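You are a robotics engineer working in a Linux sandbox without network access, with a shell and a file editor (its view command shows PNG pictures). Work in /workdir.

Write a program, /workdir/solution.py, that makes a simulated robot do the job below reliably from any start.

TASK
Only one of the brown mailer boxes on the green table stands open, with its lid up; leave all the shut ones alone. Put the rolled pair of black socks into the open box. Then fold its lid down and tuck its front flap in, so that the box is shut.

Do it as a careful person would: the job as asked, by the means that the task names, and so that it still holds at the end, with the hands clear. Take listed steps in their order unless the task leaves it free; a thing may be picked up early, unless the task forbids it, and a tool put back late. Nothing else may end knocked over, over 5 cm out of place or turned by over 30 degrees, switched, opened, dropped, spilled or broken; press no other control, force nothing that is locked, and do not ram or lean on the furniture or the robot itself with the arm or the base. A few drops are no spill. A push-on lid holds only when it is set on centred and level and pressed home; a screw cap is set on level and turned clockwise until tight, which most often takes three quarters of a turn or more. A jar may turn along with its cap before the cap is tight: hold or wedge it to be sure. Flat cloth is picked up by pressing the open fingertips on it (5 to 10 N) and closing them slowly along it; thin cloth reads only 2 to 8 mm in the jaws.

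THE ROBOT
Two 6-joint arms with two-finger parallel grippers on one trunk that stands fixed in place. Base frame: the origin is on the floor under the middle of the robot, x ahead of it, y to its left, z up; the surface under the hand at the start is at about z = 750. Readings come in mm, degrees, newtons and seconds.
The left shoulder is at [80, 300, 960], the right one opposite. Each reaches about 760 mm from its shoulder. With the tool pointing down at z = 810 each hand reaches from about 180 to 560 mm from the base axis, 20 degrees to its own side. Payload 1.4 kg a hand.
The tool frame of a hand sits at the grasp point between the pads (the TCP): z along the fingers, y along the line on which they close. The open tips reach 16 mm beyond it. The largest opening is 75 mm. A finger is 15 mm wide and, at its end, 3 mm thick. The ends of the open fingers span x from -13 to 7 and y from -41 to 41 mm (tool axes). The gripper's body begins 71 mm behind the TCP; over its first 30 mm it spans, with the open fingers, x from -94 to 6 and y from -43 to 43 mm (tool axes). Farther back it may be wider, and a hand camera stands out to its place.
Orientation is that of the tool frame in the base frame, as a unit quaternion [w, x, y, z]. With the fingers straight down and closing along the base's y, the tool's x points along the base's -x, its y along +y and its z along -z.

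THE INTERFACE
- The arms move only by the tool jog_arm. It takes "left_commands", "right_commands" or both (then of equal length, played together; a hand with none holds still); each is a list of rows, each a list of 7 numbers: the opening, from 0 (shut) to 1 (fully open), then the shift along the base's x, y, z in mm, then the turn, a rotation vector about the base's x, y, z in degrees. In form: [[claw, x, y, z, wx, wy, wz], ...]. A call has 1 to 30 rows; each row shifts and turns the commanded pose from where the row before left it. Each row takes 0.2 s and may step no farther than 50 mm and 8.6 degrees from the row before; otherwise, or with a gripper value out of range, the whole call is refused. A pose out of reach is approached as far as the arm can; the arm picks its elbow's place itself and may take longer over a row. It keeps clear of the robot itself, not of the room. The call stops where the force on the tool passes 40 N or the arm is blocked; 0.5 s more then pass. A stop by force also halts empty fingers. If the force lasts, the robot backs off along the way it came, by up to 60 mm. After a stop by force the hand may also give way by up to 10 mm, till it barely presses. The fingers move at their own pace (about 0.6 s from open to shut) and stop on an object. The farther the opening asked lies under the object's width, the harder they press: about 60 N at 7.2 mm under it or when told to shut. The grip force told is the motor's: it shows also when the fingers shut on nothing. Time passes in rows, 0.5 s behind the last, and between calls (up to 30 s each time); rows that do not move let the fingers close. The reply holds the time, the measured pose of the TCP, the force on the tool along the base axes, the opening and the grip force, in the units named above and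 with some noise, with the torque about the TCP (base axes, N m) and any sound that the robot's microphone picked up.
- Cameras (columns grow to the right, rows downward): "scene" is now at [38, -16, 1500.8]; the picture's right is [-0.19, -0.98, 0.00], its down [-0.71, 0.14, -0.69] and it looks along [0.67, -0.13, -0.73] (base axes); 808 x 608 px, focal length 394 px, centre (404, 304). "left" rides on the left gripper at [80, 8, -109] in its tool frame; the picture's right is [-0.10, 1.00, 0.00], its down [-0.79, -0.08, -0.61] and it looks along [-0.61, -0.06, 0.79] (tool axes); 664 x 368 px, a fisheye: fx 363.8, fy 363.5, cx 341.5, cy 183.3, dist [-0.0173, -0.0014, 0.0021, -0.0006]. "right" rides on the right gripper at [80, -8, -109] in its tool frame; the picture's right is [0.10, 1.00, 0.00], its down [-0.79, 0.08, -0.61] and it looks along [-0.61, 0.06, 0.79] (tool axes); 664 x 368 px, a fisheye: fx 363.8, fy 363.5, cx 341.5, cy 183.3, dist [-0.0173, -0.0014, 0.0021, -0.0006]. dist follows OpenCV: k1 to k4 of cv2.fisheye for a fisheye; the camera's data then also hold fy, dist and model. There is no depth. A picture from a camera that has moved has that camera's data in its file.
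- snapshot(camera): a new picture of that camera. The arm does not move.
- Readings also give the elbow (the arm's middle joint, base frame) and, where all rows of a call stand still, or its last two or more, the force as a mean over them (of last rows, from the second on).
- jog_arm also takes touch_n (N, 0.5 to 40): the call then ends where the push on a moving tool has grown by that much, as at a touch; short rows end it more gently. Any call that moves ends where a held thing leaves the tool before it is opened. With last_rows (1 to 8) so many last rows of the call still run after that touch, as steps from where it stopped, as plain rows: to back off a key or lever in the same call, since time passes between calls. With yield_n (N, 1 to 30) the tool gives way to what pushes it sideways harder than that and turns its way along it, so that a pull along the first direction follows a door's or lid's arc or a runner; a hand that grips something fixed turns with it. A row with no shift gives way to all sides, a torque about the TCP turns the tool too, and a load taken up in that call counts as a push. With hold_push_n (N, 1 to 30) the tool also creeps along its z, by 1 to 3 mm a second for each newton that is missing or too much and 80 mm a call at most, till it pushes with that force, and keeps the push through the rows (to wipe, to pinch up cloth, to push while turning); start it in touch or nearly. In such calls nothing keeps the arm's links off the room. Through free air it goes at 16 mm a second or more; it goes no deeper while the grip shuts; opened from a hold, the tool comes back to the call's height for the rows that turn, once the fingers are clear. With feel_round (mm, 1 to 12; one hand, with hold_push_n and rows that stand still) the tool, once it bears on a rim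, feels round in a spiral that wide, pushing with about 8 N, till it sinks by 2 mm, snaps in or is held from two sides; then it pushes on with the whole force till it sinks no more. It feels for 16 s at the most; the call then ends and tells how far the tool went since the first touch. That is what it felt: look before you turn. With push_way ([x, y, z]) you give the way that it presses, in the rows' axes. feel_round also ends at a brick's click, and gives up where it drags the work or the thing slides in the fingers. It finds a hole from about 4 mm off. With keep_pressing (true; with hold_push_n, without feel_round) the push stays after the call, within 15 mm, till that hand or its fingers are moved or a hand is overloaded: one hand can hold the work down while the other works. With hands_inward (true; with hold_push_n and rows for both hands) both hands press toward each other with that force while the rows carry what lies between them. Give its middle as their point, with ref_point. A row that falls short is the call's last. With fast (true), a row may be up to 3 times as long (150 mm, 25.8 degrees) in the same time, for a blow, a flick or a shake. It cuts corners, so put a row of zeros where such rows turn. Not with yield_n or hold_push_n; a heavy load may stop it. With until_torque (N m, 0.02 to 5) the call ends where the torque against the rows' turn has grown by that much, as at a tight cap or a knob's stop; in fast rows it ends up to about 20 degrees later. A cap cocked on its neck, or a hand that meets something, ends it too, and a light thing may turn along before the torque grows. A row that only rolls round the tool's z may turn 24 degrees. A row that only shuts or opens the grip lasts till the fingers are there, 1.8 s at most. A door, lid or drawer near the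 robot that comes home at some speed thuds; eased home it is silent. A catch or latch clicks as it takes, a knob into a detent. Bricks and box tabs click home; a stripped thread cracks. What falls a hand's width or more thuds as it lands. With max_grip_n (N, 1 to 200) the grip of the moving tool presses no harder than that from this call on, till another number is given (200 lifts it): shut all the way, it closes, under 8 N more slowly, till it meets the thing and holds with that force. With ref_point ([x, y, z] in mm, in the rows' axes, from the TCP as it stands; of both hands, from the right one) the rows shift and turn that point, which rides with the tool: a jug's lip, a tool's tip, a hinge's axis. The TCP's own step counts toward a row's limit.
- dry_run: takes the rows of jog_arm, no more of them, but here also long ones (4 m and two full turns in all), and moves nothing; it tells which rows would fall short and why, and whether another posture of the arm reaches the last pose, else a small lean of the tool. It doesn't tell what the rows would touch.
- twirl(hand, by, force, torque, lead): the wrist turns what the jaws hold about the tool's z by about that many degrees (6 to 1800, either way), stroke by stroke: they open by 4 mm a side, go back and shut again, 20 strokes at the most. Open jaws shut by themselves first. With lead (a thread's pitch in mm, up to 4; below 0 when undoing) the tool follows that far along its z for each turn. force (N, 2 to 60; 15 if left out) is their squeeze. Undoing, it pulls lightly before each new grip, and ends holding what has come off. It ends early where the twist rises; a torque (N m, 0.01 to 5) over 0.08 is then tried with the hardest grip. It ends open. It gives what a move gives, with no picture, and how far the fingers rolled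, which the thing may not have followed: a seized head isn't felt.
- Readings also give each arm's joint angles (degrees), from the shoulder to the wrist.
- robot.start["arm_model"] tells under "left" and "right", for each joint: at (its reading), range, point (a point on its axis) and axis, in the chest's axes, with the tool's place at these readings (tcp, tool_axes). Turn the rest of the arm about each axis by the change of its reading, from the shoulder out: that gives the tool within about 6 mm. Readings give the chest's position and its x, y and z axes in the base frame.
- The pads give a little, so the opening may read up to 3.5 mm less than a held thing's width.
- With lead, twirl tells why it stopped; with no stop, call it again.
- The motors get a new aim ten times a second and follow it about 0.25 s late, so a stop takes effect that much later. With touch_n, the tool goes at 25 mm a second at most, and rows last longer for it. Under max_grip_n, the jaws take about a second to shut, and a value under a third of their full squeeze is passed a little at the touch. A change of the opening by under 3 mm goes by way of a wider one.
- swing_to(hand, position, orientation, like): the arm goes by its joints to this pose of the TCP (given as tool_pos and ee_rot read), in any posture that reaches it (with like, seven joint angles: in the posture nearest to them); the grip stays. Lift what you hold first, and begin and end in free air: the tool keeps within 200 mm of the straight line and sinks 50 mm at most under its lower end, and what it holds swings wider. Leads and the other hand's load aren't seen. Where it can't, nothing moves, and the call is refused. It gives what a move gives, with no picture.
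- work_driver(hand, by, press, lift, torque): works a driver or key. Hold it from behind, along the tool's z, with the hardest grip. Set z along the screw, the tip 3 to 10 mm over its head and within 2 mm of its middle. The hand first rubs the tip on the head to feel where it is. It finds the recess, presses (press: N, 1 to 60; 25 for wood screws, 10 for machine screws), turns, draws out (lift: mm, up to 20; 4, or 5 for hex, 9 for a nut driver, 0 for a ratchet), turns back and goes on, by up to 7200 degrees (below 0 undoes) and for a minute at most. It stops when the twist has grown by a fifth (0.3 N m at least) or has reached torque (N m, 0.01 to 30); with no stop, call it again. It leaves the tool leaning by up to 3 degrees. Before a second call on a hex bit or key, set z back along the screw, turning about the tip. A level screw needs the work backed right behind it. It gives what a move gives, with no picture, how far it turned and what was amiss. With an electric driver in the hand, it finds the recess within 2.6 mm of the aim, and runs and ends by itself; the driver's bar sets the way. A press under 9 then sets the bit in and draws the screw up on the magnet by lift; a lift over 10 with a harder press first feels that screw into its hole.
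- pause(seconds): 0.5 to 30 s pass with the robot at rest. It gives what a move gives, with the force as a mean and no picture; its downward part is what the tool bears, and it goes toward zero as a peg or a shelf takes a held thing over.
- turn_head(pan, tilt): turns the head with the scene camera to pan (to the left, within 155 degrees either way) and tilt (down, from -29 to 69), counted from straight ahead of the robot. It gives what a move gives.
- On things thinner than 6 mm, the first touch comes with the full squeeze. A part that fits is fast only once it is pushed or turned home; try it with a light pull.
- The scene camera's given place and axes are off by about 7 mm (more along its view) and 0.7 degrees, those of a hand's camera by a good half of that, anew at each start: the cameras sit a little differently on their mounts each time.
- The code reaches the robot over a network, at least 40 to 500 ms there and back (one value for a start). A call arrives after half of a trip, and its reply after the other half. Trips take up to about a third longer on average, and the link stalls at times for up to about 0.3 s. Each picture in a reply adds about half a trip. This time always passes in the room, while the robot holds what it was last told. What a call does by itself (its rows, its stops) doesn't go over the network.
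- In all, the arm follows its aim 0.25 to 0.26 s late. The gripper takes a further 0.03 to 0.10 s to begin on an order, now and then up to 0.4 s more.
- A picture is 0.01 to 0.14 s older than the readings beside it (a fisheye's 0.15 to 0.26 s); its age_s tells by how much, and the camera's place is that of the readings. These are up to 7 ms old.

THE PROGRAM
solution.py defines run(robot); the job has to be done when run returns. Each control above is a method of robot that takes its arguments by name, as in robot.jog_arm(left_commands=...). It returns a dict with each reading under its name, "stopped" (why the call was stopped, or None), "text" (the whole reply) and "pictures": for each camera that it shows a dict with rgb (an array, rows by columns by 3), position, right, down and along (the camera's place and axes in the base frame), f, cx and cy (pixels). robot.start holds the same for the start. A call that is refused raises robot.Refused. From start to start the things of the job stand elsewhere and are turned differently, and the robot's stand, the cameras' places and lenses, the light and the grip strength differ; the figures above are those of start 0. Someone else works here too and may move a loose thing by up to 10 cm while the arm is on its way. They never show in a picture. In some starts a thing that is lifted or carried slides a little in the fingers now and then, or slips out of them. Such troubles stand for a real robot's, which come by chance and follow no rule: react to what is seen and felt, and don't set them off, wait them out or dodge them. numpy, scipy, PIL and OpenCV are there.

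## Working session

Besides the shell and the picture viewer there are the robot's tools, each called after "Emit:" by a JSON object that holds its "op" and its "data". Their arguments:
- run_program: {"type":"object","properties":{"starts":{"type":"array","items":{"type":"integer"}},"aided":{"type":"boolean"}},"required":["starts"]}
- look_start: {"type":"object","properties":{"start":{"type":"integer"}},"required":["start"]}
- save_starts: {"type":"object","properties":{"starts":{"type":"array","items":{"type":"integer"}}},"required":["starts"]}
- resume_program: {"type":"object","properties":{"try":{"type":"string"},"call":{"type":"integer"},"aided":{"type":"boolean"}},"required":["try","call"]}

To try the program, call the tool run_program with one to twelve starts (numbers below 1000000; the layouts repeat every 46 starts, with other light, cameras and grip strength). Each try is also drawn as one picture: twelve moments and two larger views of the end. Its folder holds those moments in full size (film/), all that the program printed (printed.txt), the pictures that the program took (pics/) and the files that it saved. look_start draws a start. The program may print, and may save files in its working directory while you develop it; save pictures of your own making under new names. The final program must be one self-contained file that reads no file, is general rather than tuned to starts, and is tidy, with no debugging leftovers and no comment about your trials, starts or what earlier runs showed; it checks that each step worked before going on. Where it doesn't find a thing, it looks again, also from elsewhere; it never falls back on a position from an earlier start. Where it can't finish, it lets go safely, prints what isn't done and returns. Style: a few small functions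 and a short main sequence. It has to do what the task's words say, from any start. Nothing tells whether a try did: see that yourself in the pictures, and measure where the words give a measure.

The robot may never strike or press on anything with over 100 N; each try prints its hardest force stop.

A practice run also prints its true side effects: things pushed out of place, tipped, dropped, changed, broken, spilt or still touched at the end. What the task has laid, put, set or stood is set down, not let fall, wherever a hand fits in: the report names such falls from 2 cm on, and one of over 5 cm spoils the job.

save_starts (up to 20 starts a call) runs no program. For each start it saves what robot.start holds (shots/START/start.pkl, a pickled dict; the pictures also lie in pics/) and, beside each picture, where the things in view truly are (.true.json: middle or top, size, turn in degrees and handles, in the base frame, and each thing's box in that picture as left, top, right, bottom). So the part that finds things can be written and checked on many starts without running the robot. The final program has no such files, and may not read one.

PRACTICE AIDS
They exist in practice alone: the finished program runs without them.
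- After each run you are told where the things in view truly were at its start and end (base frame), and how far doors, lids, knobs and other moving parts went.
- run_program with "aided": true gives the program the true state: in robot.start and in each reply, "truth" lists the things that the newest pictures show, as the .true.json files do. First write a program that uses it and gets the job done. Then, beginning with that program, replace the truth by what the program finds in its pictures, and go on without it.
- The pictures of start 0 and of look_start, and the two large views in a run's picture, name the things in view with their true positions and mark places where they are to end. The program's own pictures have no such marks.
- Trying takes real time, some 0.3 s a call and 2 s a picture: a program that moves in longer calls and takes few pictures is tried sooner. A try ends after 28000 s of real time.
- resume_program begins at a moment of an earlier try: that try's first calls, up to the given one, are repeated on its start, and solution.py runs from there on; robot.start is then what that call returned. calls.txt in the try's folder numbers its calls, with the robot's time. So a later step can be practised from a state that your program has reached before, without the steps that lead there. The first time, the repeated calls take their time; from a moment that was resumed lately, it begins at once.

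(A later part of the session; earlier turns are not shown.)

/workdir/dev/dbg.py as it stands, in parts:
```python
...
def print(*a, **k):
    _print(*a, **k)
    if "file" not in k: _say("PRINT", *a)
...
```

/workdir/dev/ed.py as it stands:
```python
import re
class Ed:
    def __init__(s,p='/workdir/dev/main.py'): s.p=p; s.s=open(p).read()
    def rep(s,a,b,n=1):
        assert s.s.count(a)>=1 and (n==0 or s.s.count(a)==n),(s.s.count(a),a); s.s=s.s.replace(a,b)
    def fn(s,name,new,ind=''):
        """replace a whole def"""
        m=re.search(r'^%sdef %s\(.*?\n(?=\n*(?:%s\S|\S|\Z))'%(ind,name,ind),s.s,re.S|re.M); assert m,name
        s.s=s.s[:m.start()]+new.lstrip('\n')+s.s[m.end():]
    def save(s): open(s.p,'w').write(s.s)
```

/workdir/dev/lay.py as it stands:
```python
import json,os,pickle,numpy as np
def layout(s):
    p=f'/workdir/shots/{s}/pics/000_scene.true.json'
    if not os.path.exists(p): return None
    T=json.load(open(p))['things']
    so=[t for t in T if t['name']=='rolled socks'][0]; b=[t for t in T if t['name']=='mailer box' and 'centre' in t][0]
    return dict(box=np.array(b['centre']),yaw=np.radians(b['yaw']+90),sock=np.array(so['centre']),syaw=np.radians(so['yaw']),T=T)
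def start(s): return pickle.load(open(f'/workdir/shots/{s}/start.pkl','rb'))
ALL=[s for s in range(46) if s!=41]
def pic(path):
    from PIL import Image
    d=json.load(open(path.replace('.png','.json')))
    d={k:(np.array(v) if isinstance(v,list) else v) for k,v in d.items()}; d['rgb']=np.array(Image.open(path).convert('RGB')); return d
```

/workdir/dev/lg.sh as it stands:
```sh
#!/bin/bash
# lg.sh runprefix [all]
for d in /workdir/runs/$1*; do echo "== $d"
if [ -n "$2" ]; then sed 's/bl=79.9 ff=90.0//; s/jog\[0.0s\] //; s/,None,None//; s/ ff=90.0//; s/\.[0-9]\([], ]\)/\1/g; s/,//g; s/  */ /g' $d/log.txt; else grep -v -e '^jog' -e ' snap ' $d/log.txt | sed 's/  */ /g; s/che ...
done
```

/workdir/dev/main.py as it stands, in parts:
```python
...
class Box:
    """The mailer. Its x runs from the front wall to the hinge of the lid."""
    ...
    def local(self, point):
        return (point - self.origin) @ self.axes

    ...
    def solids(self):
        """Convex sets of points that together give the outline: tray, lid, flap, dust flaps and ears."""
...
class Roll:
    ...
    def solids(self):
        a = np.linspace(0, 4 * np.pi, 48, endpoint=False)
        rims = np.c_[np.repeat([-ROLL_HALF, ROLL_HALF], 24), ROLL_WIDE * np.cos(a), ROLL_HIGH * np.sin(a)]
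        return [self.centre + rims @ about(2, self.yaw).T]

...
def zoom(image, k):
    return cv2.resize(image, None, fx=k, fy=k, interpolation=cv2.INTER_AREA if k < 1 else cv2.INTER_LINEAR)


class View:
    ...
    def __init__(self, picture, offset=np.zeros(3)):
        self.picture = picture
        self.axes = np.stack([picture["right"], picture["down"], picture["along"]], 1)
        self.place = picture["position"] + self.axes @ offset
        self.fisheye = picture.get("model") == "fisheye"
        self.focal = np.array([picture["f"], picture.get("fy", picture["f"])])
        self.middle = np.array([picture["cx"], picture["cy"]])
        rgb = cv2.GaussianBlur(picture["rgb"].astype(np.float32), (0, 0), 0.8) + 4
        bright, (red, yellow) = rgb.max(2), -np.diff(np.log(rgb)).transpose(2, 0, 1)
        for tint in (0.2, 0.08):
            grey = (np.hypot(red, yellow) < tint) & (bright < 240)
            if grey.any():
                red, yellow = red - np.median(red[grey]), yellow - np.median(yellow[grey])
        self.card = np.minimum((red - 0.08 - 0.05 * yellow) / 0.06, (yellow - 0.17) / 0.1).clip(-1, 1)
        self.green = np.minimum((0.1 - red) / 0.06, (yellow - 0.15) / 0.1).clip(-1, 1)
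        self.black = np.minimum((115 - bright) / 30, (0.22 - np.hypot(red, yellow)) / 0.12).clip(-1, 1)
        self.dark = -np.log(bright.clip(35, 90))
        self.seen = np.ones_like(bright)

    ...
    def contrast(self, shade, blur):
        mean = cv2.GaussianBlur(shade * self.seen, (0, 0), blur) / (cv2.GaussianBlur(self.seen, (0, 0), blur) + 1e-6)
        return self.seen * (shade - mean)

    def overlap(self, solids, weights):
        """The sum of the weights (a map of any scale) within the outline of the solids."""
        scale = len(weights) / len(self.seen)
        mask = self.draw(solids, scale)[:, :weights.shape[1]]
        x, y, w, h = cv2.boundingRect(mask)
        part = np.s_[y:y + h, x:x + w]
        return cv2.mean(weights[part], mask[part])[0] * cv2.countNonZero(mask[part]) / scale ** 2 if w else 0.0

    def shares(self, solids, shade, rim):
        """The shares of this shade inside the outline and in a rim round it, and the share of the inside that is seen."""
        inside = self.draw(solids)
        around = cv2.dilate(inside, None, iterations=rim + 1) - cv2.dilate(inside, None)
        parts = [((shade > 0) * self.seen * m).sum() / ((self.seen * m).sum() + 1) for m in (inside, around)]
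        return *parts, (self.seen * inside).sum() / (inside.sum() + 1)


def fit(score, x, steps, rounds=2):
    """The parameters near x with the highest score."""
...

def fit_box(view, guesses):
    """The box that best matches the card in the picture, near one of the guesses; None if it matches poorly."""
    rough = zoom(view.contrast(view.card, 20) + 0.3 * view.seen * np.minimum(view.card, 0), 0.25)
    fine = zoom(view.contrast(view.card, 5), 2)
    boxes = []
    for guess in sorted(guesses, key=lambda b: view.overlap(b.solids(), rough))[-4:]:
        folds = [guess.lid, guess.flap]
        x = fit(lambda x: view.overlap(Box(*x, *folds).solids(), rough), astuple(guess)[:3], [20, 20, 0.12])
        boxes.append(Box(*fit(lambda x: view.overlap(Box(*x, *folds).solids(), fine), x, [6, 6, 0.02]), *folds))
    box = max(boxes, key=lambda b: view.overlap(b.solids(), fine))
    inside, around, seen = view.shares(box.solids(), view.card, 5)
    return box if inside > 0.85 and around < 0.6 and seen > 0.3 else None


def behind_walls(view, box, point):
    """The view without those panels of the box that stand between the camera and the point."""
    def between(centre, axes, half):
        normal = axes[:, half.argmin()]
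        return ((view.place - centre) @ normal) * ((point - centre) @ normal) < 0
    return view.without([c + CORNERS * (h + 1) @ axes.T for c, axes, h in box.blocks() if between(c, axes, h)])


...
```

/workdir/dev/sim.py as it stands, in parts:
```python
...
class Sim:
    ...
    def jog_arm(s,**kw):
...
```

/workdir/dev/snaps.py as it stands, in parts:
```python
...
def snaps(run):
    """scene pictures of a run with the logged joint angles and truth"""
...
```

```bash
cd /workdir/runs/013_start45; ls; head -c 1500 calls.txt; grep -n -i -e reach -e short calls.txt | head; cd ../../dev; cat t14.py; ./lg.sh 013_start15 all | cut -c1-200 | sed -n 20,60p
```

```text
calls.txt
film
film.png
log.txt
pics
printed.txt
solution.py
1 1.5 s pause
2 1.6 s snapshot
3 3.8 s jog_arm
4 5.8 s jog_arm
5 7.1 s jog_arm
6 9.2 s jog_arm
7 10.4 s turn_head
8 11.5 s pause
9 11.7 s snapshot
10 17.7 s jog_arm
11 18.8 s pause
12 19.0 s snapshot
13 24.2 s jog_arm
14 25.4 s pause
15 25.5 s snapshot
16 27.2 s pause
17 27.4 s snapshot
18 32.1 s jog_arm
19 34.8 s jog_arm
20 35.9 s pause
21 36.0 s snapshot
22 38.4 s jog_arm
23 42.0 s jog_arm
24 43.1 s pause
25 43.3 s snapshot
26 48.6 s jog_arm
27 51.3 s jog_arm
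28 52.4 s pause
29 52.6 s snapshot
30 54.4 s jog_arm
31 55.5 s pause
32 55.7 s snapshot
33 58.8 s jog_arm
34 64.5 s jog_arm
35 65.6 s pause
36 65.8 s snapshot
37 72.1 s jog_arm
38 74.5 s jog_arm
39 75.7 s pause
40 75.8 s snapshot
41 77.3 s jog_arm
42 78.4 s pause
43 78.5 s snapshot
44 79.8 s jog_arm
45 80.7 s jog_arm
46 81.5 s jog_arm
47 83.0 s jog_arm
48 83.8 s jog_arm
49 88.8 s jog_arm
50 90.9 s jog_arm
51 95.8 s jog_arm
52 97.0 s pause
53 97.1 s snapshot
54 99.5 s jog_arm
55 100.7 s jog_arm
56 103.3 s jog_arm
57 106.1 s jog_arm
58 113.3 s jog_arm
59 115.2 s jog_arm
60 116.3 s pause
61 116.5 s snapshot
62 119.5 s jog_arm
63 121.5 s jog_arm
64 122.7 s pause
65 122.8 s snapshot
66 128.9 s jog_arm
67 132.0 s jog_arm
68 133.1 s pause
69 133.3 s snapshot
70 138.8 s jog_arm
71 139.9 s pause
72 140.1 s snapshot
73 145.5 s jog_arm
74 149.8 s jog_arm
75 150.9 s pause
76 151.1 s snapshot
77 155.4 s jog_arm
78 156.6 s pause
79 156.7 s snapshot
80 160.2 s jog_arm
81 162.3 s jog_arm
82 163.4 s pause
83 163.6 s snapshot
84 170.4 sfrom snaps import *
out=[]
for run in ['011_start0','012_start2','012_start6','012_start8','013_start24']:
    for f,v,T in snaps('../runs/'+run):
        if T['lid']>5: continue
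        x,y,a=T['box']; t=Box(x,y,np.radians(a+90),0,T['flap']); b=fit_box(v,[t])
        print(f[-34:],T['flap'],t.local(b.origin)[:2])
        if run=='012_start6' and (not out or T['flap']<20) or run=='012_start2' and 5<T['flap']<15 and not out: out.append(overlay(v,b.solids(),b.origin+40*UP,130,120))
        elif run=='012_start6' and len(out)==1: out.append(overlay(v,b.solids(),b.origin+40*UP,130,120))
cv2.imwrite('../pics/a.png',np.hstack(out)[:,:,::-1])
cheapest[0.0s] find a clear way 3.1
#15 l t=30 n=34 at=[235 419 988] err=[2 1 1] 0 q=[ 34 -14 114 69 0 0] F=[2 1 1] w=0 socks=[735 144 780]790
 #17 snap scene socks=[735 144 780]790
fit_box[0.4s] 655 -196 -131 lid 80 flap 90 [ 99 34 100. ]
align_camera[0.7s] ========
 #19 snap scene socks=[735 144 780]790
find_roll[0.5s] [780 142 772] 80 local [-129 337 22]
cheapest[0.0s] take the socks to the box 15.8
choose_grasp[0.3s] left -6
cheapest[0.0s] reach the socks 7.1
cheapest[0.0s] find a clear way 2.6
#21 l t=42 n=32 at=[716 162 953] err=[-2. 2 3] 0 q=[-15 47 79 -14 2 88] F=[-9 2 1] w=75 socks=[735 144 780]790 box=[628 -188 792]-1310
#22 l t=46 n=13 at=[681 170 841] err=[ 2 -0 9] 0 q=[-15 52 91 -24 2 88] F=[0 0 2] w=75 socks=[735 144 780]790 box=[628 -188 792]-1310
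 #24 snap left socks=[735 144 780]790 box=[628 -188 792]-1310
fit_roll[0.1s] 0.91 [740 138 790] 78
cheapest[0.0s] reach the socks 3.7
#25 l t=48 n=3 at=[695 159. 837] err=[1 2 7] 0 q=[-16 58 66 11 3 88] F=[-11 4 1] w=75 socks=[735 144 780]790 box=[628 -188 792]-1310
 #27 snap left socks=[735 144 780]790 box=[628 -188 792]-1310
fit_roll[0.1s] 0.95 [741 137 787. ] 79
cheapest[0.0s] reach the socks 3.7
#28 l t=51 n=2 at=[703 150 828] err=[2 1. 7] 0 q=[-16 62 61 12 2 86] F=[-12 4 1] w=75 socks=[735 144 780]790 box=[628 -188 792]-1310
#29 l t=53 n=4 at=[724 144 806. ] err=[2 0 7] 0 q=[-16 71 48 16 2 86] F=[-12 3 2] w=75 socks=[733 144 774] box=[628 -188 792]-1310
#30 l t=56 n=11 at=[745 140. 779] err=[4 0 1] 1 q=[-16 86 25 25 2 86] F=[10 -2 1] w=17 socks=[751 140 770] box=[628 -188 792]-1310
pick_up[0.3s] ========
#31 l t=58 n=9 at=[726 145 932] err=[ 2 0 -13] 1 q=[-16 59 48 23 2 86] F=[10 -3 -0] w=6 socks=[735 144 914] box=[628 -188 792]-1310
cheapest[0.0s] reach into the box 8.9
cheapest[0.0s] find a clear way 1.2
#33 l t=66 n=32 at=[612 -87. 922] err=[ 1 2 -15] 2 q=[-29 54 65 3 8 -86] F=[6 -2 0] w=6 socks=[625 -86 904] box=[628 -188 792]-1310
 #35 snap scene socks=[626 -86 904] box=[628 -188 792]-1310
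fit_box[0.4s] 655 -199 -130 lid 80 flap 90 [99 37 88]
#36 l t=70 n=7 at=[ 632 -108 814] err=[ 4. -0. 10] 1 q=[-30 74 46 6 7 -86] F=[-10 6 1] w=6 bl=80 socks=[645 -106 796] box=[628 -188 792]-1310
#37 l t=72 n=4 at=[ 635 -111 798] err=[ 7 -2 21] 1 q=[-30 78 44 4 7 -86] F=[-6 3 4] w=6 bl=78 socks=[648 -109 781] box=[628 -188 792]-1310
#38 l t=75 n=11 at=[614 -95 804] err=[ 3 -5 0] 0 q=[-30 69 60 -2 7 -86] F=[6 -3 -1] w=74 bl=75 socks=[606 -68 778] box=[620 -175 792]-1270
#39 l t=77 n=8 at=[610. -91 920] err=[ -0 -1 -17] 1 q=[-30 54 66 3 8 -86] F=[7 -4 -3] w=75 bl=68 socks=[608 -77 883] box=[608 -163 792]-1250
set_down[0.0s] ========
cheapest[0.0s] find a clear way 2.9
#40 l t=84 n=30 at=[236 416 986] err=[ 3 -1 -0] 0 q=[ 34 -13 114 69 0 -1] F=[4 1 2] w=75 bl=68 socks=[230 443 962]
 #42 snap scene bl=68 socks=[229 443 960]
fit_box[0.4s] 635 -169 -125 lid 80 flap 90 [ 93 36 100. ]
 #44 snap scene bl=68 socks=[226 440 955]
find_roll[0.4s] none
```

```bash
cd /workdir/dev; for r in 011_start0 012_start2 012_start6 012_start8; do ./lg.sh $r/ all | sed -n '/reach the front flap/,$p' | grep -v -e 'clear way' -e snap | sed 's/socks=\[[^]]*\]//' | cut -c1-170 | sed -n 4,13p; echo; done
```

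```text
sed: can't read /workdir/runs/011_start0/calls.txt/log.txt: Not a directory
sed: can't read /workdir/runs/011_start0/film/log.txt: No such file or directory
sed: can't read /workdir/runs/011_start0/film.png/log.txt: Not a directory
sed: can't read /workdir/runs/011_start0/log.txt/log.txt: Not a directory
sed: can't read /workdir/runs/011_start0/pics/log.txt: No such file or directory
sed: can't read /workdir/runs/011_start0/printed.txt/log.txt: Not a directory
sed: can't read /workdir/runs/011_start0/solution.py/log.txt: Not a directory
sed: can't read /workdir/runs/012_start2/calls.txt/log.txt: Not a directory
sed: can't read /workdir/runs/012_start2/film/log.txt: No such file or directory
sed: can't read /workdir/runs/012_start2/film.png/log.txt: Not a directory
sed: can't read /workdir/runs/012_start2/log.txt/log.txt: Not a directory
sed: can't read /workdir/runs/012_start2/pics/log.txt: No such file or directory
sed: can't read /workdir/runs/012_start2/printed.txt/log.txt: Not a directory
sed: can't read /workdir/runs/012_start2/solution.py/log.txt: Not a directory
sed: can't read /workdir/runs/012_start6/calls.txt/log.txt: Not a directory
sed: can't read /workdir/runs/012_start6/film/log.txt: No such file or directory
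sed: can't read /workdir/runs/012_start6/film.png/log.txt: Not a directory
sed: can't read /workdir/runs/012_start6/log.txt/log.txt: Not a directory
sed: can't read /workdir/runs/012_start6/pics/log.txt: No such file or directory
sed: can't read /workdir/runs/012_start6/printed.txt/log.txt: Not a directory
sed: can't read /workdir/runs/012_start6/solution.py/log.txt: Not a directory
sed: can't read /workdir/runs/012_start8/calls.txt/log.txt: Not a directory
sed: can't read /workdir/runs/012_start8/film/log.txt: No such file or directory
sed: can't read /workdir/runs/012_start8/film.png/log.txt: Not a directory
sed: can't read /workdir/runs/012_start8/log.txt/log.txt: Not a directory
sed: can't read /workdir/runs/012_start8/pics/log.txt: No such file or directory
sed: can't read /workdir/runs/012_start8/printed.txt/log.txt: Not a directory
sed: can't read /workdir/runs/012_start8/solution.py/log.txt: Not a directory
```

```bash
cd /workdir; cat > solution.py <<'E'
import numpy as np
def run(robot):
    r=robot.jog_arm(left_commands=[[1,0,0,30,0,0,0]]*12)
    print(r["text"]); print([k for k in r])
    r=robot.jog_arm(left_commands=[[0,0,0,0,0,0,0]],max_grip_n=6)
    print(r["text"][:400])
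E
```

```text
(no output)
```

Emit:
{"op": "run_program", "data": {"starts": [0], "aided": true}}

```text
start 0: the program ran to its end; ended at 7 s after 2 calls; force stops 0; side effects: none; picture: runs/014_start0/film.png
truly, at the start (base frame, mm): rolled socks middle [680.0, 156.0, 780.0], turned 118.0 degrees; mailer box top [511.0, -82.0, 753.0], turned -130.0 degrees; mailer box lid middle [606.0, -162.0, 979.0], turned to 79.9 degrees (shut 0.0, open 112.0); front flap middle [578.0, -138.0, 1166.0], turned to 90.0 degrees (shut 0.0, open 90.0); dust flap middle [474.0, -269.0, 971.0], turned to 0.0 degrees (shut 0.0, open 60.0); bagged grey top middle [310.0, -509.0, 783.0], turned -136.0 degrees; bagged light blue top middle [288.0, -530.0, 798.0], turned -133.0 degrees; bagged black top middle [334.0, -524.0, 764.0], turned -137.0 degrees; bagged rainbow top middle [300.0, -599.0, 815.0], turned -138.0 degrees; mailer box middle [511.0, -83.0, 792.0], turned -130.0 degrees; dust flap middle [689.0, -13.0, 971.0], turned to 0.0 degrees (shut 0.0, open 60.0); bagged orange sweatshirt middle [499.0, -683.0, 775.0], turned -138.0 degrees
truly, at the end (base frame, mm): rolled socks middle [680.0, 156.0, 780.0], turned 118.0 degrees; mailer box top [511.0, -82.0, 753.0], turned -130.0 degrees; mailer box lid middle [606.0, -162.0, 979.0], turned to 79.9 degrees (shut 0.0, open 112.0); front flap middle [578.0, -138.0, 1166.0], turned to 90.0 degrees (shut 0.0, open 90.0); dust flap middle [474.0, -269.0, 971.0], turned to 0.0 degrees (shut 0.0, open 60.0); bagged grey top middle [310.0, -509.0, 783.0], turned -136.0 degrees; bagged light blue top middle [288.0, -530.0, 798.0], turned -133.0 degrees; bagged black top middle [334.0, -524.0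, 764.0], turned -137.0 degrees; bagged rainbow top middle [300.0, -599.0, 815.0], turned -138.0 degrees; mailer box middle [511.0, -83.0, 792.0], turned -130.0 degrees; dust flap middle [689.0, -13.0, 971.0], turned to 0.0 degrees (shut 0.0, open 60.0); bagged orange sweatshirt middle [499.0, -683.0, 775.0], turned -138.0 degrees
truly, parts that move: mailer box lid turns from 0 (shut) to 112 (open) degrees: 79.9 at the start, 79.9 to 79.9 on the way, 79.9 at the end; front flap turns from 0 (shut) to 90 (open) degrees: 90 at the start, 90 to 90 on the way, 90 at the end; dust flap turns from 0 (shut) to 60 (open) degrees: 0 at the start, 0 to 0 on the way, 0 at the end; dust flap turns from 0 (shut) to 60 (open) degrees: 0 at the start, 0 to 0 on the way, 0 at the end
time: 1.6
left_tool_pos: [395.9, 296.6, 1012.3]
left_ee_rot: [0.006, 0.006, 1.0, -0.003]
left_wrist_force: [-5.1, -0.6, -2.7]
left_torque: [-0.02, -0.04, -0.05]
left_gripper_width: 75.0
left_grip_force: 0.1
left_joint angles: [0.4, 24.7, 0.0, 66.8, 87.7, 89.6, -0.3]
left_elbow: [189.9, 299.0, 1200.1]
left hand out of reach, approached as far as the arm can: row 5 (row 5: joint 4 at its end (1 is at the shoulder); short by 25.0 mm and 0.0 degrees)
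right_tool_pos: [306.2, -299.2, 884.7]
right_ee_rot: [0.002, -0.002, 1.0, 0.003]
right_wrist_force: [-0.5, -0.6, -0.4]
right_torque: [-0.01, -0.01, 0.03]
right_gripper_width: 75.0
right_grip_force: 0.0
right_joint angles: [0.0, 7.9, 0.0, 118.3, 53.5, 89.6, -0.2]
right_elbow: [116.0, -299.8, 1221.0]
left joints allow a turn about the tool's z of: [120.0, -120.0]
chest position: [0.0, -0.1, 960.0]
chest axes: [[1.0, 0.0, 0.0], [0.0, 1.0, 0.0], [0.0, 0.0, 1.0]]
head pan, tilt: [-10.7, 46.6]
['stopped', 'text', 'time', 'left_tool_pos', 'left_ee_rot', 'left_wrist_force', 'left_torque', 'left_gripper_width', 'left_grip_force', 'left_joint angles', 'left_elbow', 'left hand out of reach, approached as far as the arm can', 'right_tool_pos', 'right_ee_rot', 'right_wrist_force', 'right_torque', 'right_gripper_width', 'right_grip_force', 'right_joint angles', 'right_elbow', "left joints allow a turn about the tool's z of", 'chest position', 'chest axes', 'head pan, tilt', 'truth', 'pictures']
time: 7.0
left_tool_pos: [396.4, 296.2, 1011.5]
left_ee_rot: [0.006, 0.007, 1.0, -0.003]
left_wrist_force: [-1.3, 0.1, -0.5]
left_mean force: [-2.48, 0.5, -0.79]
left_torque: [-0.03, 0.02, -0.01]
left_gripper_width: 0.0
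left_grip_force: 0.0
left_joint angles: [0.5, 24.9, 0.0, 66.8, 87.6, 89.6, -0.3]
left_elbow: [191.0, 299.0, 1200.2]
right_tool_pos: [306.2, -299.2, 884.7]
right_ee_rot: [0.002, -0.
```

```bash
cd /workdir/dev; cat > lg.sh <<'E'
#!/bin/bash
# lg.sh runprefix [all]   (exact folder name or prefix)
D=/workdir/runs/$1; [ -d $D ] || D="$D*"
for d in $D; do echo "== $(basename $d)"
if [ -n "$2" ]; then grep -v -e 'clear way [0-9]\.' -e ' snap ' $d/log.txt | sed 's/bl=79.9 ff=90.0//; s/jog\[0.0s\] //; s/cheapest\[0.0s\] //; s/\[[0-9.]*s\]//; s/,None,None//; s/ ff=90.0//; s/\.[0-9]\?\([], ]\)/\1/g; s/,/ /g; s/  */ /g; s/\[ /[/g; s/ \]/]/g; s/-0\b/0/g' | python3 -c "
import sys,re
last={}
for l in sys.stdin:
    for k,pat in (('s',r' socks=\[[^]]*\]( -?\d+ \d+)?'),('b',r' box=\[[^]]*\]( -?\d+ \d+)?'),('l',r' bl=\S+'),('f',r' ff=\S+')):
        m=re.search(pat,l)
        if m:
            if last.get(k)==m[0]: l=l.replace(m[0],'')
            last[k]=m[0]
    print(l,end='')"
else grep -v -e '^jog' -e ' snap ' -e 'clear way [0-9]\.' -e '====' -e camera_offset $d/log.txt | sed 's/  */ /g; s/cheapest\[0.0s\] //; s/\[[0-9.]*s\]//' | tr '\n' '|'; echo; fi
done
E
for r in 011_start0 012_start2 012_start6 012_start8; do ./lg.sh $r all | sed -n '/reach the front flap/,$p' | cut -c1-170 | sed -n 5,14p; echo; done
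```

```text
#59 r t=130 n=6 at=[468 -140 854] err=[1 0 5] 0 q=[17 49 63 66 -3 27] F=[-5 -1 0] w=0
#60 r t=131 n=4 at=[469 -139 849] err=[2 0 16] 1 q=[17 49 64 65 -3 27] F=[5 1 7] w=0
#61 l t=136 n=20 at=[373 28 788] err=[-4 1 0] 0 q=[-33 31 145 -45 4 -83] F=[-4 2 2] w=0 ff=10
 #62 !! ['heard: thud'] None
#62 l t=137 n=4 at=[382 22 787] err=[-4 3 -2] 1 q=[-33 32 142 -44 4 -83] F=[-4 2 4] w=0 ff=0
#63 l t=139 n=9 at=[350 46 894] err=[-2 -1 -5] 0 q=[-33 0 147 -17 4 -83] F=[1 0 -4] w=0
#64 r t=141 n=3 at=[464 -140 899] err=[-1 1 -7] 1 q=[17 44 62 70 -6 26] F=[1 0 -2] w=0
#65 l t=145 n=15 at=[232 412 984] err=[0 -5 -2] 0 q=[33 -15 115 69 0 -1] F=[-2 -1 -3] w=0
#66 r t=148 n=12 at=[235 -417 986] err=[2 0 0] 0 q=[-34 -14 114 69 0 0] F=[4 0 3] w=0
fit_box 507 -81 -130 lid 0 flap 0 [97 0 100]

#59 l t=128 n=6 at=[498 67 852] err=[0 2 3] 0 q=[-32 41 79 48 2 102] F=[-5 3 0] w=0
#60 l t=130 n=4 at=[500 64 848] err=[2 0 15] 0 q=[-32 42 79 47 2 102] F=[1 -1 6] w=0 box=[545 -7 792] -45 0
#61 r t=135 n=22 at=[421 -116 786] err=[-2 -4 -1] 1 q=[12 37 144 -53 -24 71] F=[-1 -2 3] w=0 ff=13 socks=[491 -31 778] box=[548 -5 792] -45 0
#62 r t=136 n=4 at=[430 -105 787] err=[-2 -2 0] 0 q=[13 38 141 -52 -23 72] F=[-2 -2 2] w=0 ff=9 socks=[497 -23 778] box=[555 3 792] -46 0
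#63 r t=139 n=9 at=[399 -133 892] err=[-1 0 -5] 0 q=[9 6 147 -25 -27 69] F=[0 1 -2] w=0
#64 l t=140 n=3 at=[498 66 902] err=[1 1 -3] 0 q=[-33 34 81 48 1 103] F=[3 0 -1] w=0
#65 r t=144 n=18 at=[231 -415 983] err=[0 2 -3] 0 q=[-35 -14 116 68 -1 0] F=[-2 2 -3] w=0
#67 l t=153 n=36 at=[236 421 986] err=[3 3 0] 0 q=[35 -13 114 68 0 0] F=[2 1 2] w=0 ff=0 ff=0 ff=0 ff=0
fit_box 563 24 -46 lid 0 flap 20 [97 1 100]
PRINT tuck_flap: the front flap still stands out

reach the front flap 1.6
#60 l t=134 n=22 at=[235 419 987] err=[3 1 0] 0 q=[34 -14 114 68 0 0] F=[4 2 3] w=0
#61 r t=135 n=3 at=[556 -156 899] err=[-1 -1 -7] 1 q=[12 45 61 61 3 93] F=[7 0 0] w=0
#62 l t=141 n=22 at=[333 -68 891] err=[-1 3 1] 0 q=[-66 34 88 37 -27 34] F=[0 0 0] w=0
fit_box 554 -85 -93 lid 0 flap 80 [99 0 41]
#65 r t=144 n=6 at=[559 -155 855] err=[0 0 6] 0 q=[12 51 60 61 1 102] F=[-10 -1 0] w=0
#66 r t=146 n=4 at=[561 -154 848] err=[2 1 15] 1 q=[12 51 61 59 1 102] F=[5 1 5] w=0
#67 l t=151 n=21 at=[383 -76 793] err=[-5 0 4] 0 q=[-66 53 95 -1 -48 44] F=[-3 4 2] w=0 ff=9 socks=[494 -53 779] box=[560 -85 792] -94 0
#68 l t=152 n=3 at=[396 -76 792] err=[-4 0 4] 0 q=[-65 54 93 -1 -48 46] F=[-4 4 1] w=0 ff=4 socks=[500 -53 779] box=[567 -85 792] -94 0
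#69 l t=154 n=9 at=[356 -70 888] err=[0 3 -9] 1 q=[-69 38 95 18 -49 40] F=[0 0 -2] w=0

#93 r t=247 n=5 at=[556 -266 857] err=[-1 1 8] 0 q=[-1 49 63 57 0 66] F=[-2 -1 1] w=0 ff=0 box=[910 -462 792] -135 0
#94 r t=249 n=4 at=[557 -266 852] err=[0 0 19] 0 q=[-1 49 64 56 0 66] F=[5 -1 8] w=0 ff=0 box=[910 -462 792] -135 0
#95 l t=254 n=21 at=[496 -86 780] err=[-1 2 -7] 1 q=[-34 55 100 -31 11 -79] F=[-4 3 1] w=0 ff=10 ff=0 box=[910 -462 792] -135 0
 #96 !! ['heard: thud'] None
#96 l t=256 n=3 at=[503 -93 779] err=[-2 3 -8] 1 q=[-34 56 97 -28 11 -79] F=[-5 6 3] w=0 ff=0 ff=0 box=[603 -228 792] -139 0 box=[910 -462 792] -135 0
#97 l t=259 n=9 at=[473 -62 879] err=[-3 0 -18] 1 q=[-33 34 109 -18 12 -79] F=[0 0 -2] w=0 box=[910 -462 792] -135 0
#98 r t=260 n=2 at=[549 -267 895] err=[-6 0 -10] 1 q=[-1 45 62 61 0 63] F=[0 0 -2] w=0 box=[910 -462 792] -135 0
#99 l t=265 n=19 at=[233 417 976] err=[1 0 -10] 0 q=[34 -14 117 67 -1 -1] F=[1 -1 0] w=0 box=[910 -462 792] -135 0
#100 r t=268 n=12 at=[233 -415 988] err=[1 2 1] 0 q=[-34 -14 114 69 0 1] F=[4 -1 1] w=0
fit_box 612 -219 -139 lid 0 flap 0 [99 22 100]
```

```bash
cd /workdir/dev; cp main.py v1b.py; cat > e1.py <<'E'
from ed import *
e=Ed()
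e.fn('fit_box','''
def fit_box(view, guesses):
    """The box that best matches the card in the picture, near one of the guesses; None if it matches poorly."""
    def match(x):
        box, size = Box(*x[:5]), x[5]
        oddness = (((x[3:] - usual) / [10, 15, 0.015]) ** 2).sum()
        return view.overlap([box.origin + size * (s - box.origin) for s in box.solids()], fine) - 15 * oddness

    rough = zoom(view.contrast(view.card, 20) + 0.3 * view.seen * np.minimum(view.card, 0), 0.25)
    fine = zoom(view.contrast(view.card, 5), 2)
    found = []
    for guess in sorted(guesses, key=lambda b: view.overlap(b.solids(), rough))[-4:]:
        usual = [guess.lid, guess.flap, 1]
        x = fit(lambda x: view.overlap(Box(*x, *usual[:2]).solids(), rough), astuple(guess)[:3], [20, 20, 0.12])
        x = fit(lambda x: match(np.r_[x, usual]), x, [6, 6, 0.02])
        x = fit(match, np.r_[x, usual], [4, 4, 0.015, 4, 10, 0.015])
        found.append((match(x), Box(*x[:5])))
    box = max(found, key=lambda f: f[0])[1]
    inside, around, seen = view.shares(box.solids(), view.card, 5)
    return box if inside > 0.85 and around < 0.6 and seen > 0.3 else None
''')
e.rep('(red - 0.08 - 0.05 * yellow) / 0.06','(red - 0.055 - 0.05 * yellow) / 0.06')
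e.save()
E
python3 e1.py; cat > t17.py <<'E'
from snaps import *
import time,sys
for run in sys.argv[1:]:
    print(run)
    for f,v,T in snaps('../runs/'+run):
        if 'box' not in T or T['box'][0]>800: continue
        x,y,a=T['box']; t=Box(x,y,np.radians(a+90),T['lid'],T['flap'])
        folds=[(80,90)] if T['lid']>40 else [(0,80)] if T['flap']>60 else [(0,0),(0,20),(0,50),(0,80)]
        t0=time.time(); b=fit_box(v,[Box(x+dx,y+dy,t.yaw,*f) for f in folds for dx in(-20,20) for dy in (-20,20)])
        print('  ',f[-13:-10],T['lid'],T['flap'],b and (np.r_[t.local(b.origin)[:2],np.degrees(b.yaw-t.yaw),b.lid,b.flap]),f'{time.time()-t0:.1f}',end=';')
    print()
E
OMP_NUM_THREADS=1 python3 t17.py 011_start0 012_start2 012_start6 013_start24 013_start15 | sed 's/  */ /g'
```

```text
011_start0
 010 79.9 90.0 [ 4.6 -2.9 0.1 79.9 91.3] 1.3; 016 79.9 90.0 [ 4.2 -3. 0.2 80. 90.3] 1.3; 021 79.9 90.0 [ 4.8 -2.8 0.1 79.9 91.1] 1.2; 023 79.9 90.0 [ 4.7 -2.9 0.2 79.8 91.2] 1.2; 044 79.9 90.0 [ 4.2 -2.9 0.2 80.1 89.9] 1.2; 055 79.8 90.0 [ 4.7 -2.9 0.1 79.5 93.4] 1.2; 057 79.8 90.0 [ 4.5 -3. 0.3 79.8 91.5] 1.2; 061 79.8 90.0 [ 4.6 -3. 0.3 79.8 92. ] 1.4; 066 -0.0 79.6 [ 1.9 -2.7 -0.4 -1.8 82.1] 1.2; 073 -0.0 79.6 [ 4. -3.2 -0.2 -4.5 78.5] 0.9; 085 -0.0 0.0 [ 4.5 -3.5 -0.1 -0.6 1.6] 0.9;
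012_start2
 010 79.9 90.0 [ 6.8 -0.6 -0.5 80.2 90. ] 1.0; 016 79.9 90.0 [ 6.9 -1. -0.2 80. 90.7] 1.0; 021 79.9 90.0 [ 6.9 -1. -0.2 80. 90.9] 1.0; 023 79.9 90.0 [ 8. -1.2 -0.4 80. 89. ] 1.0; 046 79.9 90.0 [ 7.7 -1. -0.7 80.4 87.1] 1.2; 056 79.8 90.0 [ 6.8 -1.1 -0.2 79.9 90.7] 1.1; 058 79.8 90.0 [ 7. -0.8 -0.4 80. 89.5] 1.0; 062 79.8 90.0 [ 6.9 -0.9 -0.2 79.8 91.1] 1.0; 067 -0.0 79.6 [ 4.5 -0.3 -0.5 -0.2 82.1] 0.9; 074 -0.0 79.6 [ 3.4 0.1 -0.3 0.1 79.2] 0.9; 088 -0.0 9.7 [10.6 0.2 -0.1 -0.2 13.8] 0.9; 095 -0.0 9.7 [ 9.5 0.2 -0.2 -0.3 12.6] 1.0; 107 -0.0 0.0 [10.1 0.3 -0.9 0.3 4.5] 0.9;
012_start6
 010 79.9 90.0 [-9.1 3.6 -1. 79.7 90.5] 1.1; 014 79.9 90.0 [-10.4 3.8 -1.4 80.3 88.7] 1.2; 019 79.9 90.0 [-9.6 3.7 -1. 79.6 90.9] 1.1; 021 79.9 90.0 [-9.3 3.3 -1. 79.8 89.8] 1.0; 040 79.9 90.0 [-9.6 3.4 -0.8 79.6 92.5] 1.3; 051 79.8 90.0 [-9.4 3.6 -1. 79.4 90.8] 1.1; 053 79.8 90.0 [-9.2 3.5 -1. 79.7 89. ] 1.2; 057 79.8 90.0 [-9.3 3.3 -0.9 79.6 89.6] 1.8; 061 79.8 90.0 [-9.1 3.2 -1. 79.7 88.9] 1.7; 066 -0.0 79.6 [-12.7 3.4 0.2 -0.3 79.1] 1.6; 073 -0.0 79.6 [-8.3 4.1 0.4 0. 81.1] 1.4; 080 -0.0 79.6 [-9.6 4. 0.3 -0. 79.9] 1.4; 092 -0.0 4.4 [-9.2 4.4 0.1 3.1 10.8] 1.7;
013_start24
 011 79.9 90.0 [ 5. 8.6 0.8 80.3 86.1] 1.6; 015 79.9 90.0 [ 5.5 8.7 0.5 80.1 86.5] 1.3; 019 79.9 90.0 [ 5.1 8.6 0.8 80.3 86. ] 1.2; 021 79.9 90.0 [ 5.6 9. 0.8 80.3 85.6] 1.0; 032 79.9 90.0 [ 5.2 8.5 0.7 80.3 86.2] 1.1; 051 79.9 90.0 [ 4.5 8. 0.8 80.4 87.1] 1.7; 054 79.9 90.0 [ 4.7 7.9 0.8 80.3 87. ] 1.6; 063 79.8 89.9 [ 5.2 8.5 0.8 80.1 86. ] 1.6; 065 79.8 89.9 [ 5.1 8.7 0.7 80.3 85.4] 1.2; 069 79.8 89.9 [ 5.1 8.8 0.8 80.3 85.5] 1.6; 074 -0.0 79.7 [ 3.3 8.8 0.4 -1. 82.8] 1.4; 079 -0.0 79.7 [ 1.3 8.6 0.4 -0.1 79.8] 1.2; 096 -0.0 4.0 [5.7 8.7 0.6 0.1 4.9] 1.0;
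013_start15
 010 79.9 90.0 [28. 11.1 -0.6 78.8 92.8] 1.1; 015 79.9 90.0 [28.2 11.3 -0.7 79.1 92. ] 1.2; 020 79.9 90.0 [27.8 11.5 -0.6 78.9 93. ] 1.1; 022 79.9 90.0 [28. 11.2 -0.6 78.4 95. ] 1.0; 043 79.9 90.0 [26.8 10. -0.3 79.1 95.8] 1.6; 052 68.1 90.0 [28.4 8.7 -1.1 67.9 86. ] 1.7; 054 68.1 90.0 [28.3 8.9 -1.2 67.6 87.6] 1.7; 059 68.1 90.0 [28.2 8.8 -1.1 67.7 87.7] 1.7; 064 68.1 90.0 [28.3 8.5 -1.1 68.2 84.4] 1.6; 077 68.1 90.0 [28.4 9.1 -1.2 67.9 86.4] 1.7; 081 68.1 90.0 [28. 8.7 -1.2 68. 86.3] 1.6; 086 68.1 90.0 [27.9 8.7 -1.1 68.2 84.9] 1.4; 098 68.1 90.0 [28. 8.9 -1.1 67.9 86.4] 1.1; 102 68.1 90.0 [28.3 8.9 -1.1 68. 86.6] 1.3; 106 68.1 90.0 [26.5 8.9 -1.3 68.7 84.6] 1.7; 110 68.1 90.0 [28.4 9.1 -1.2 67.7 87.8] 1.3; 114 68.1 90.0 [28.3 8.9 -1.2 67.7 87.4] 1.0; 118 68.1 90.0 [28. 9.3 -1.1 67.9 86.8] 1.7; 129 68.1 90.0 [28.1 9.2 -1.2 68.3 85.2] 1.3; 133 68.1 90.0 [27.9 9.1 -1.1 68.3 85. ] 1.1; 137 68.1 90.0 [28.1 8.9 -1.1 67.9 86.2] 1.7; 148 68.1 90.0 [28.5 9.1 -1.2 67.9 86.4] 1.2; 152 68.1 90.0 [28.2 9. -1.2 68. 86.5] 1.3; 156 68.1 90.0 [27.6 8.9 -1.1 68.2 84.9] 1.5;
```

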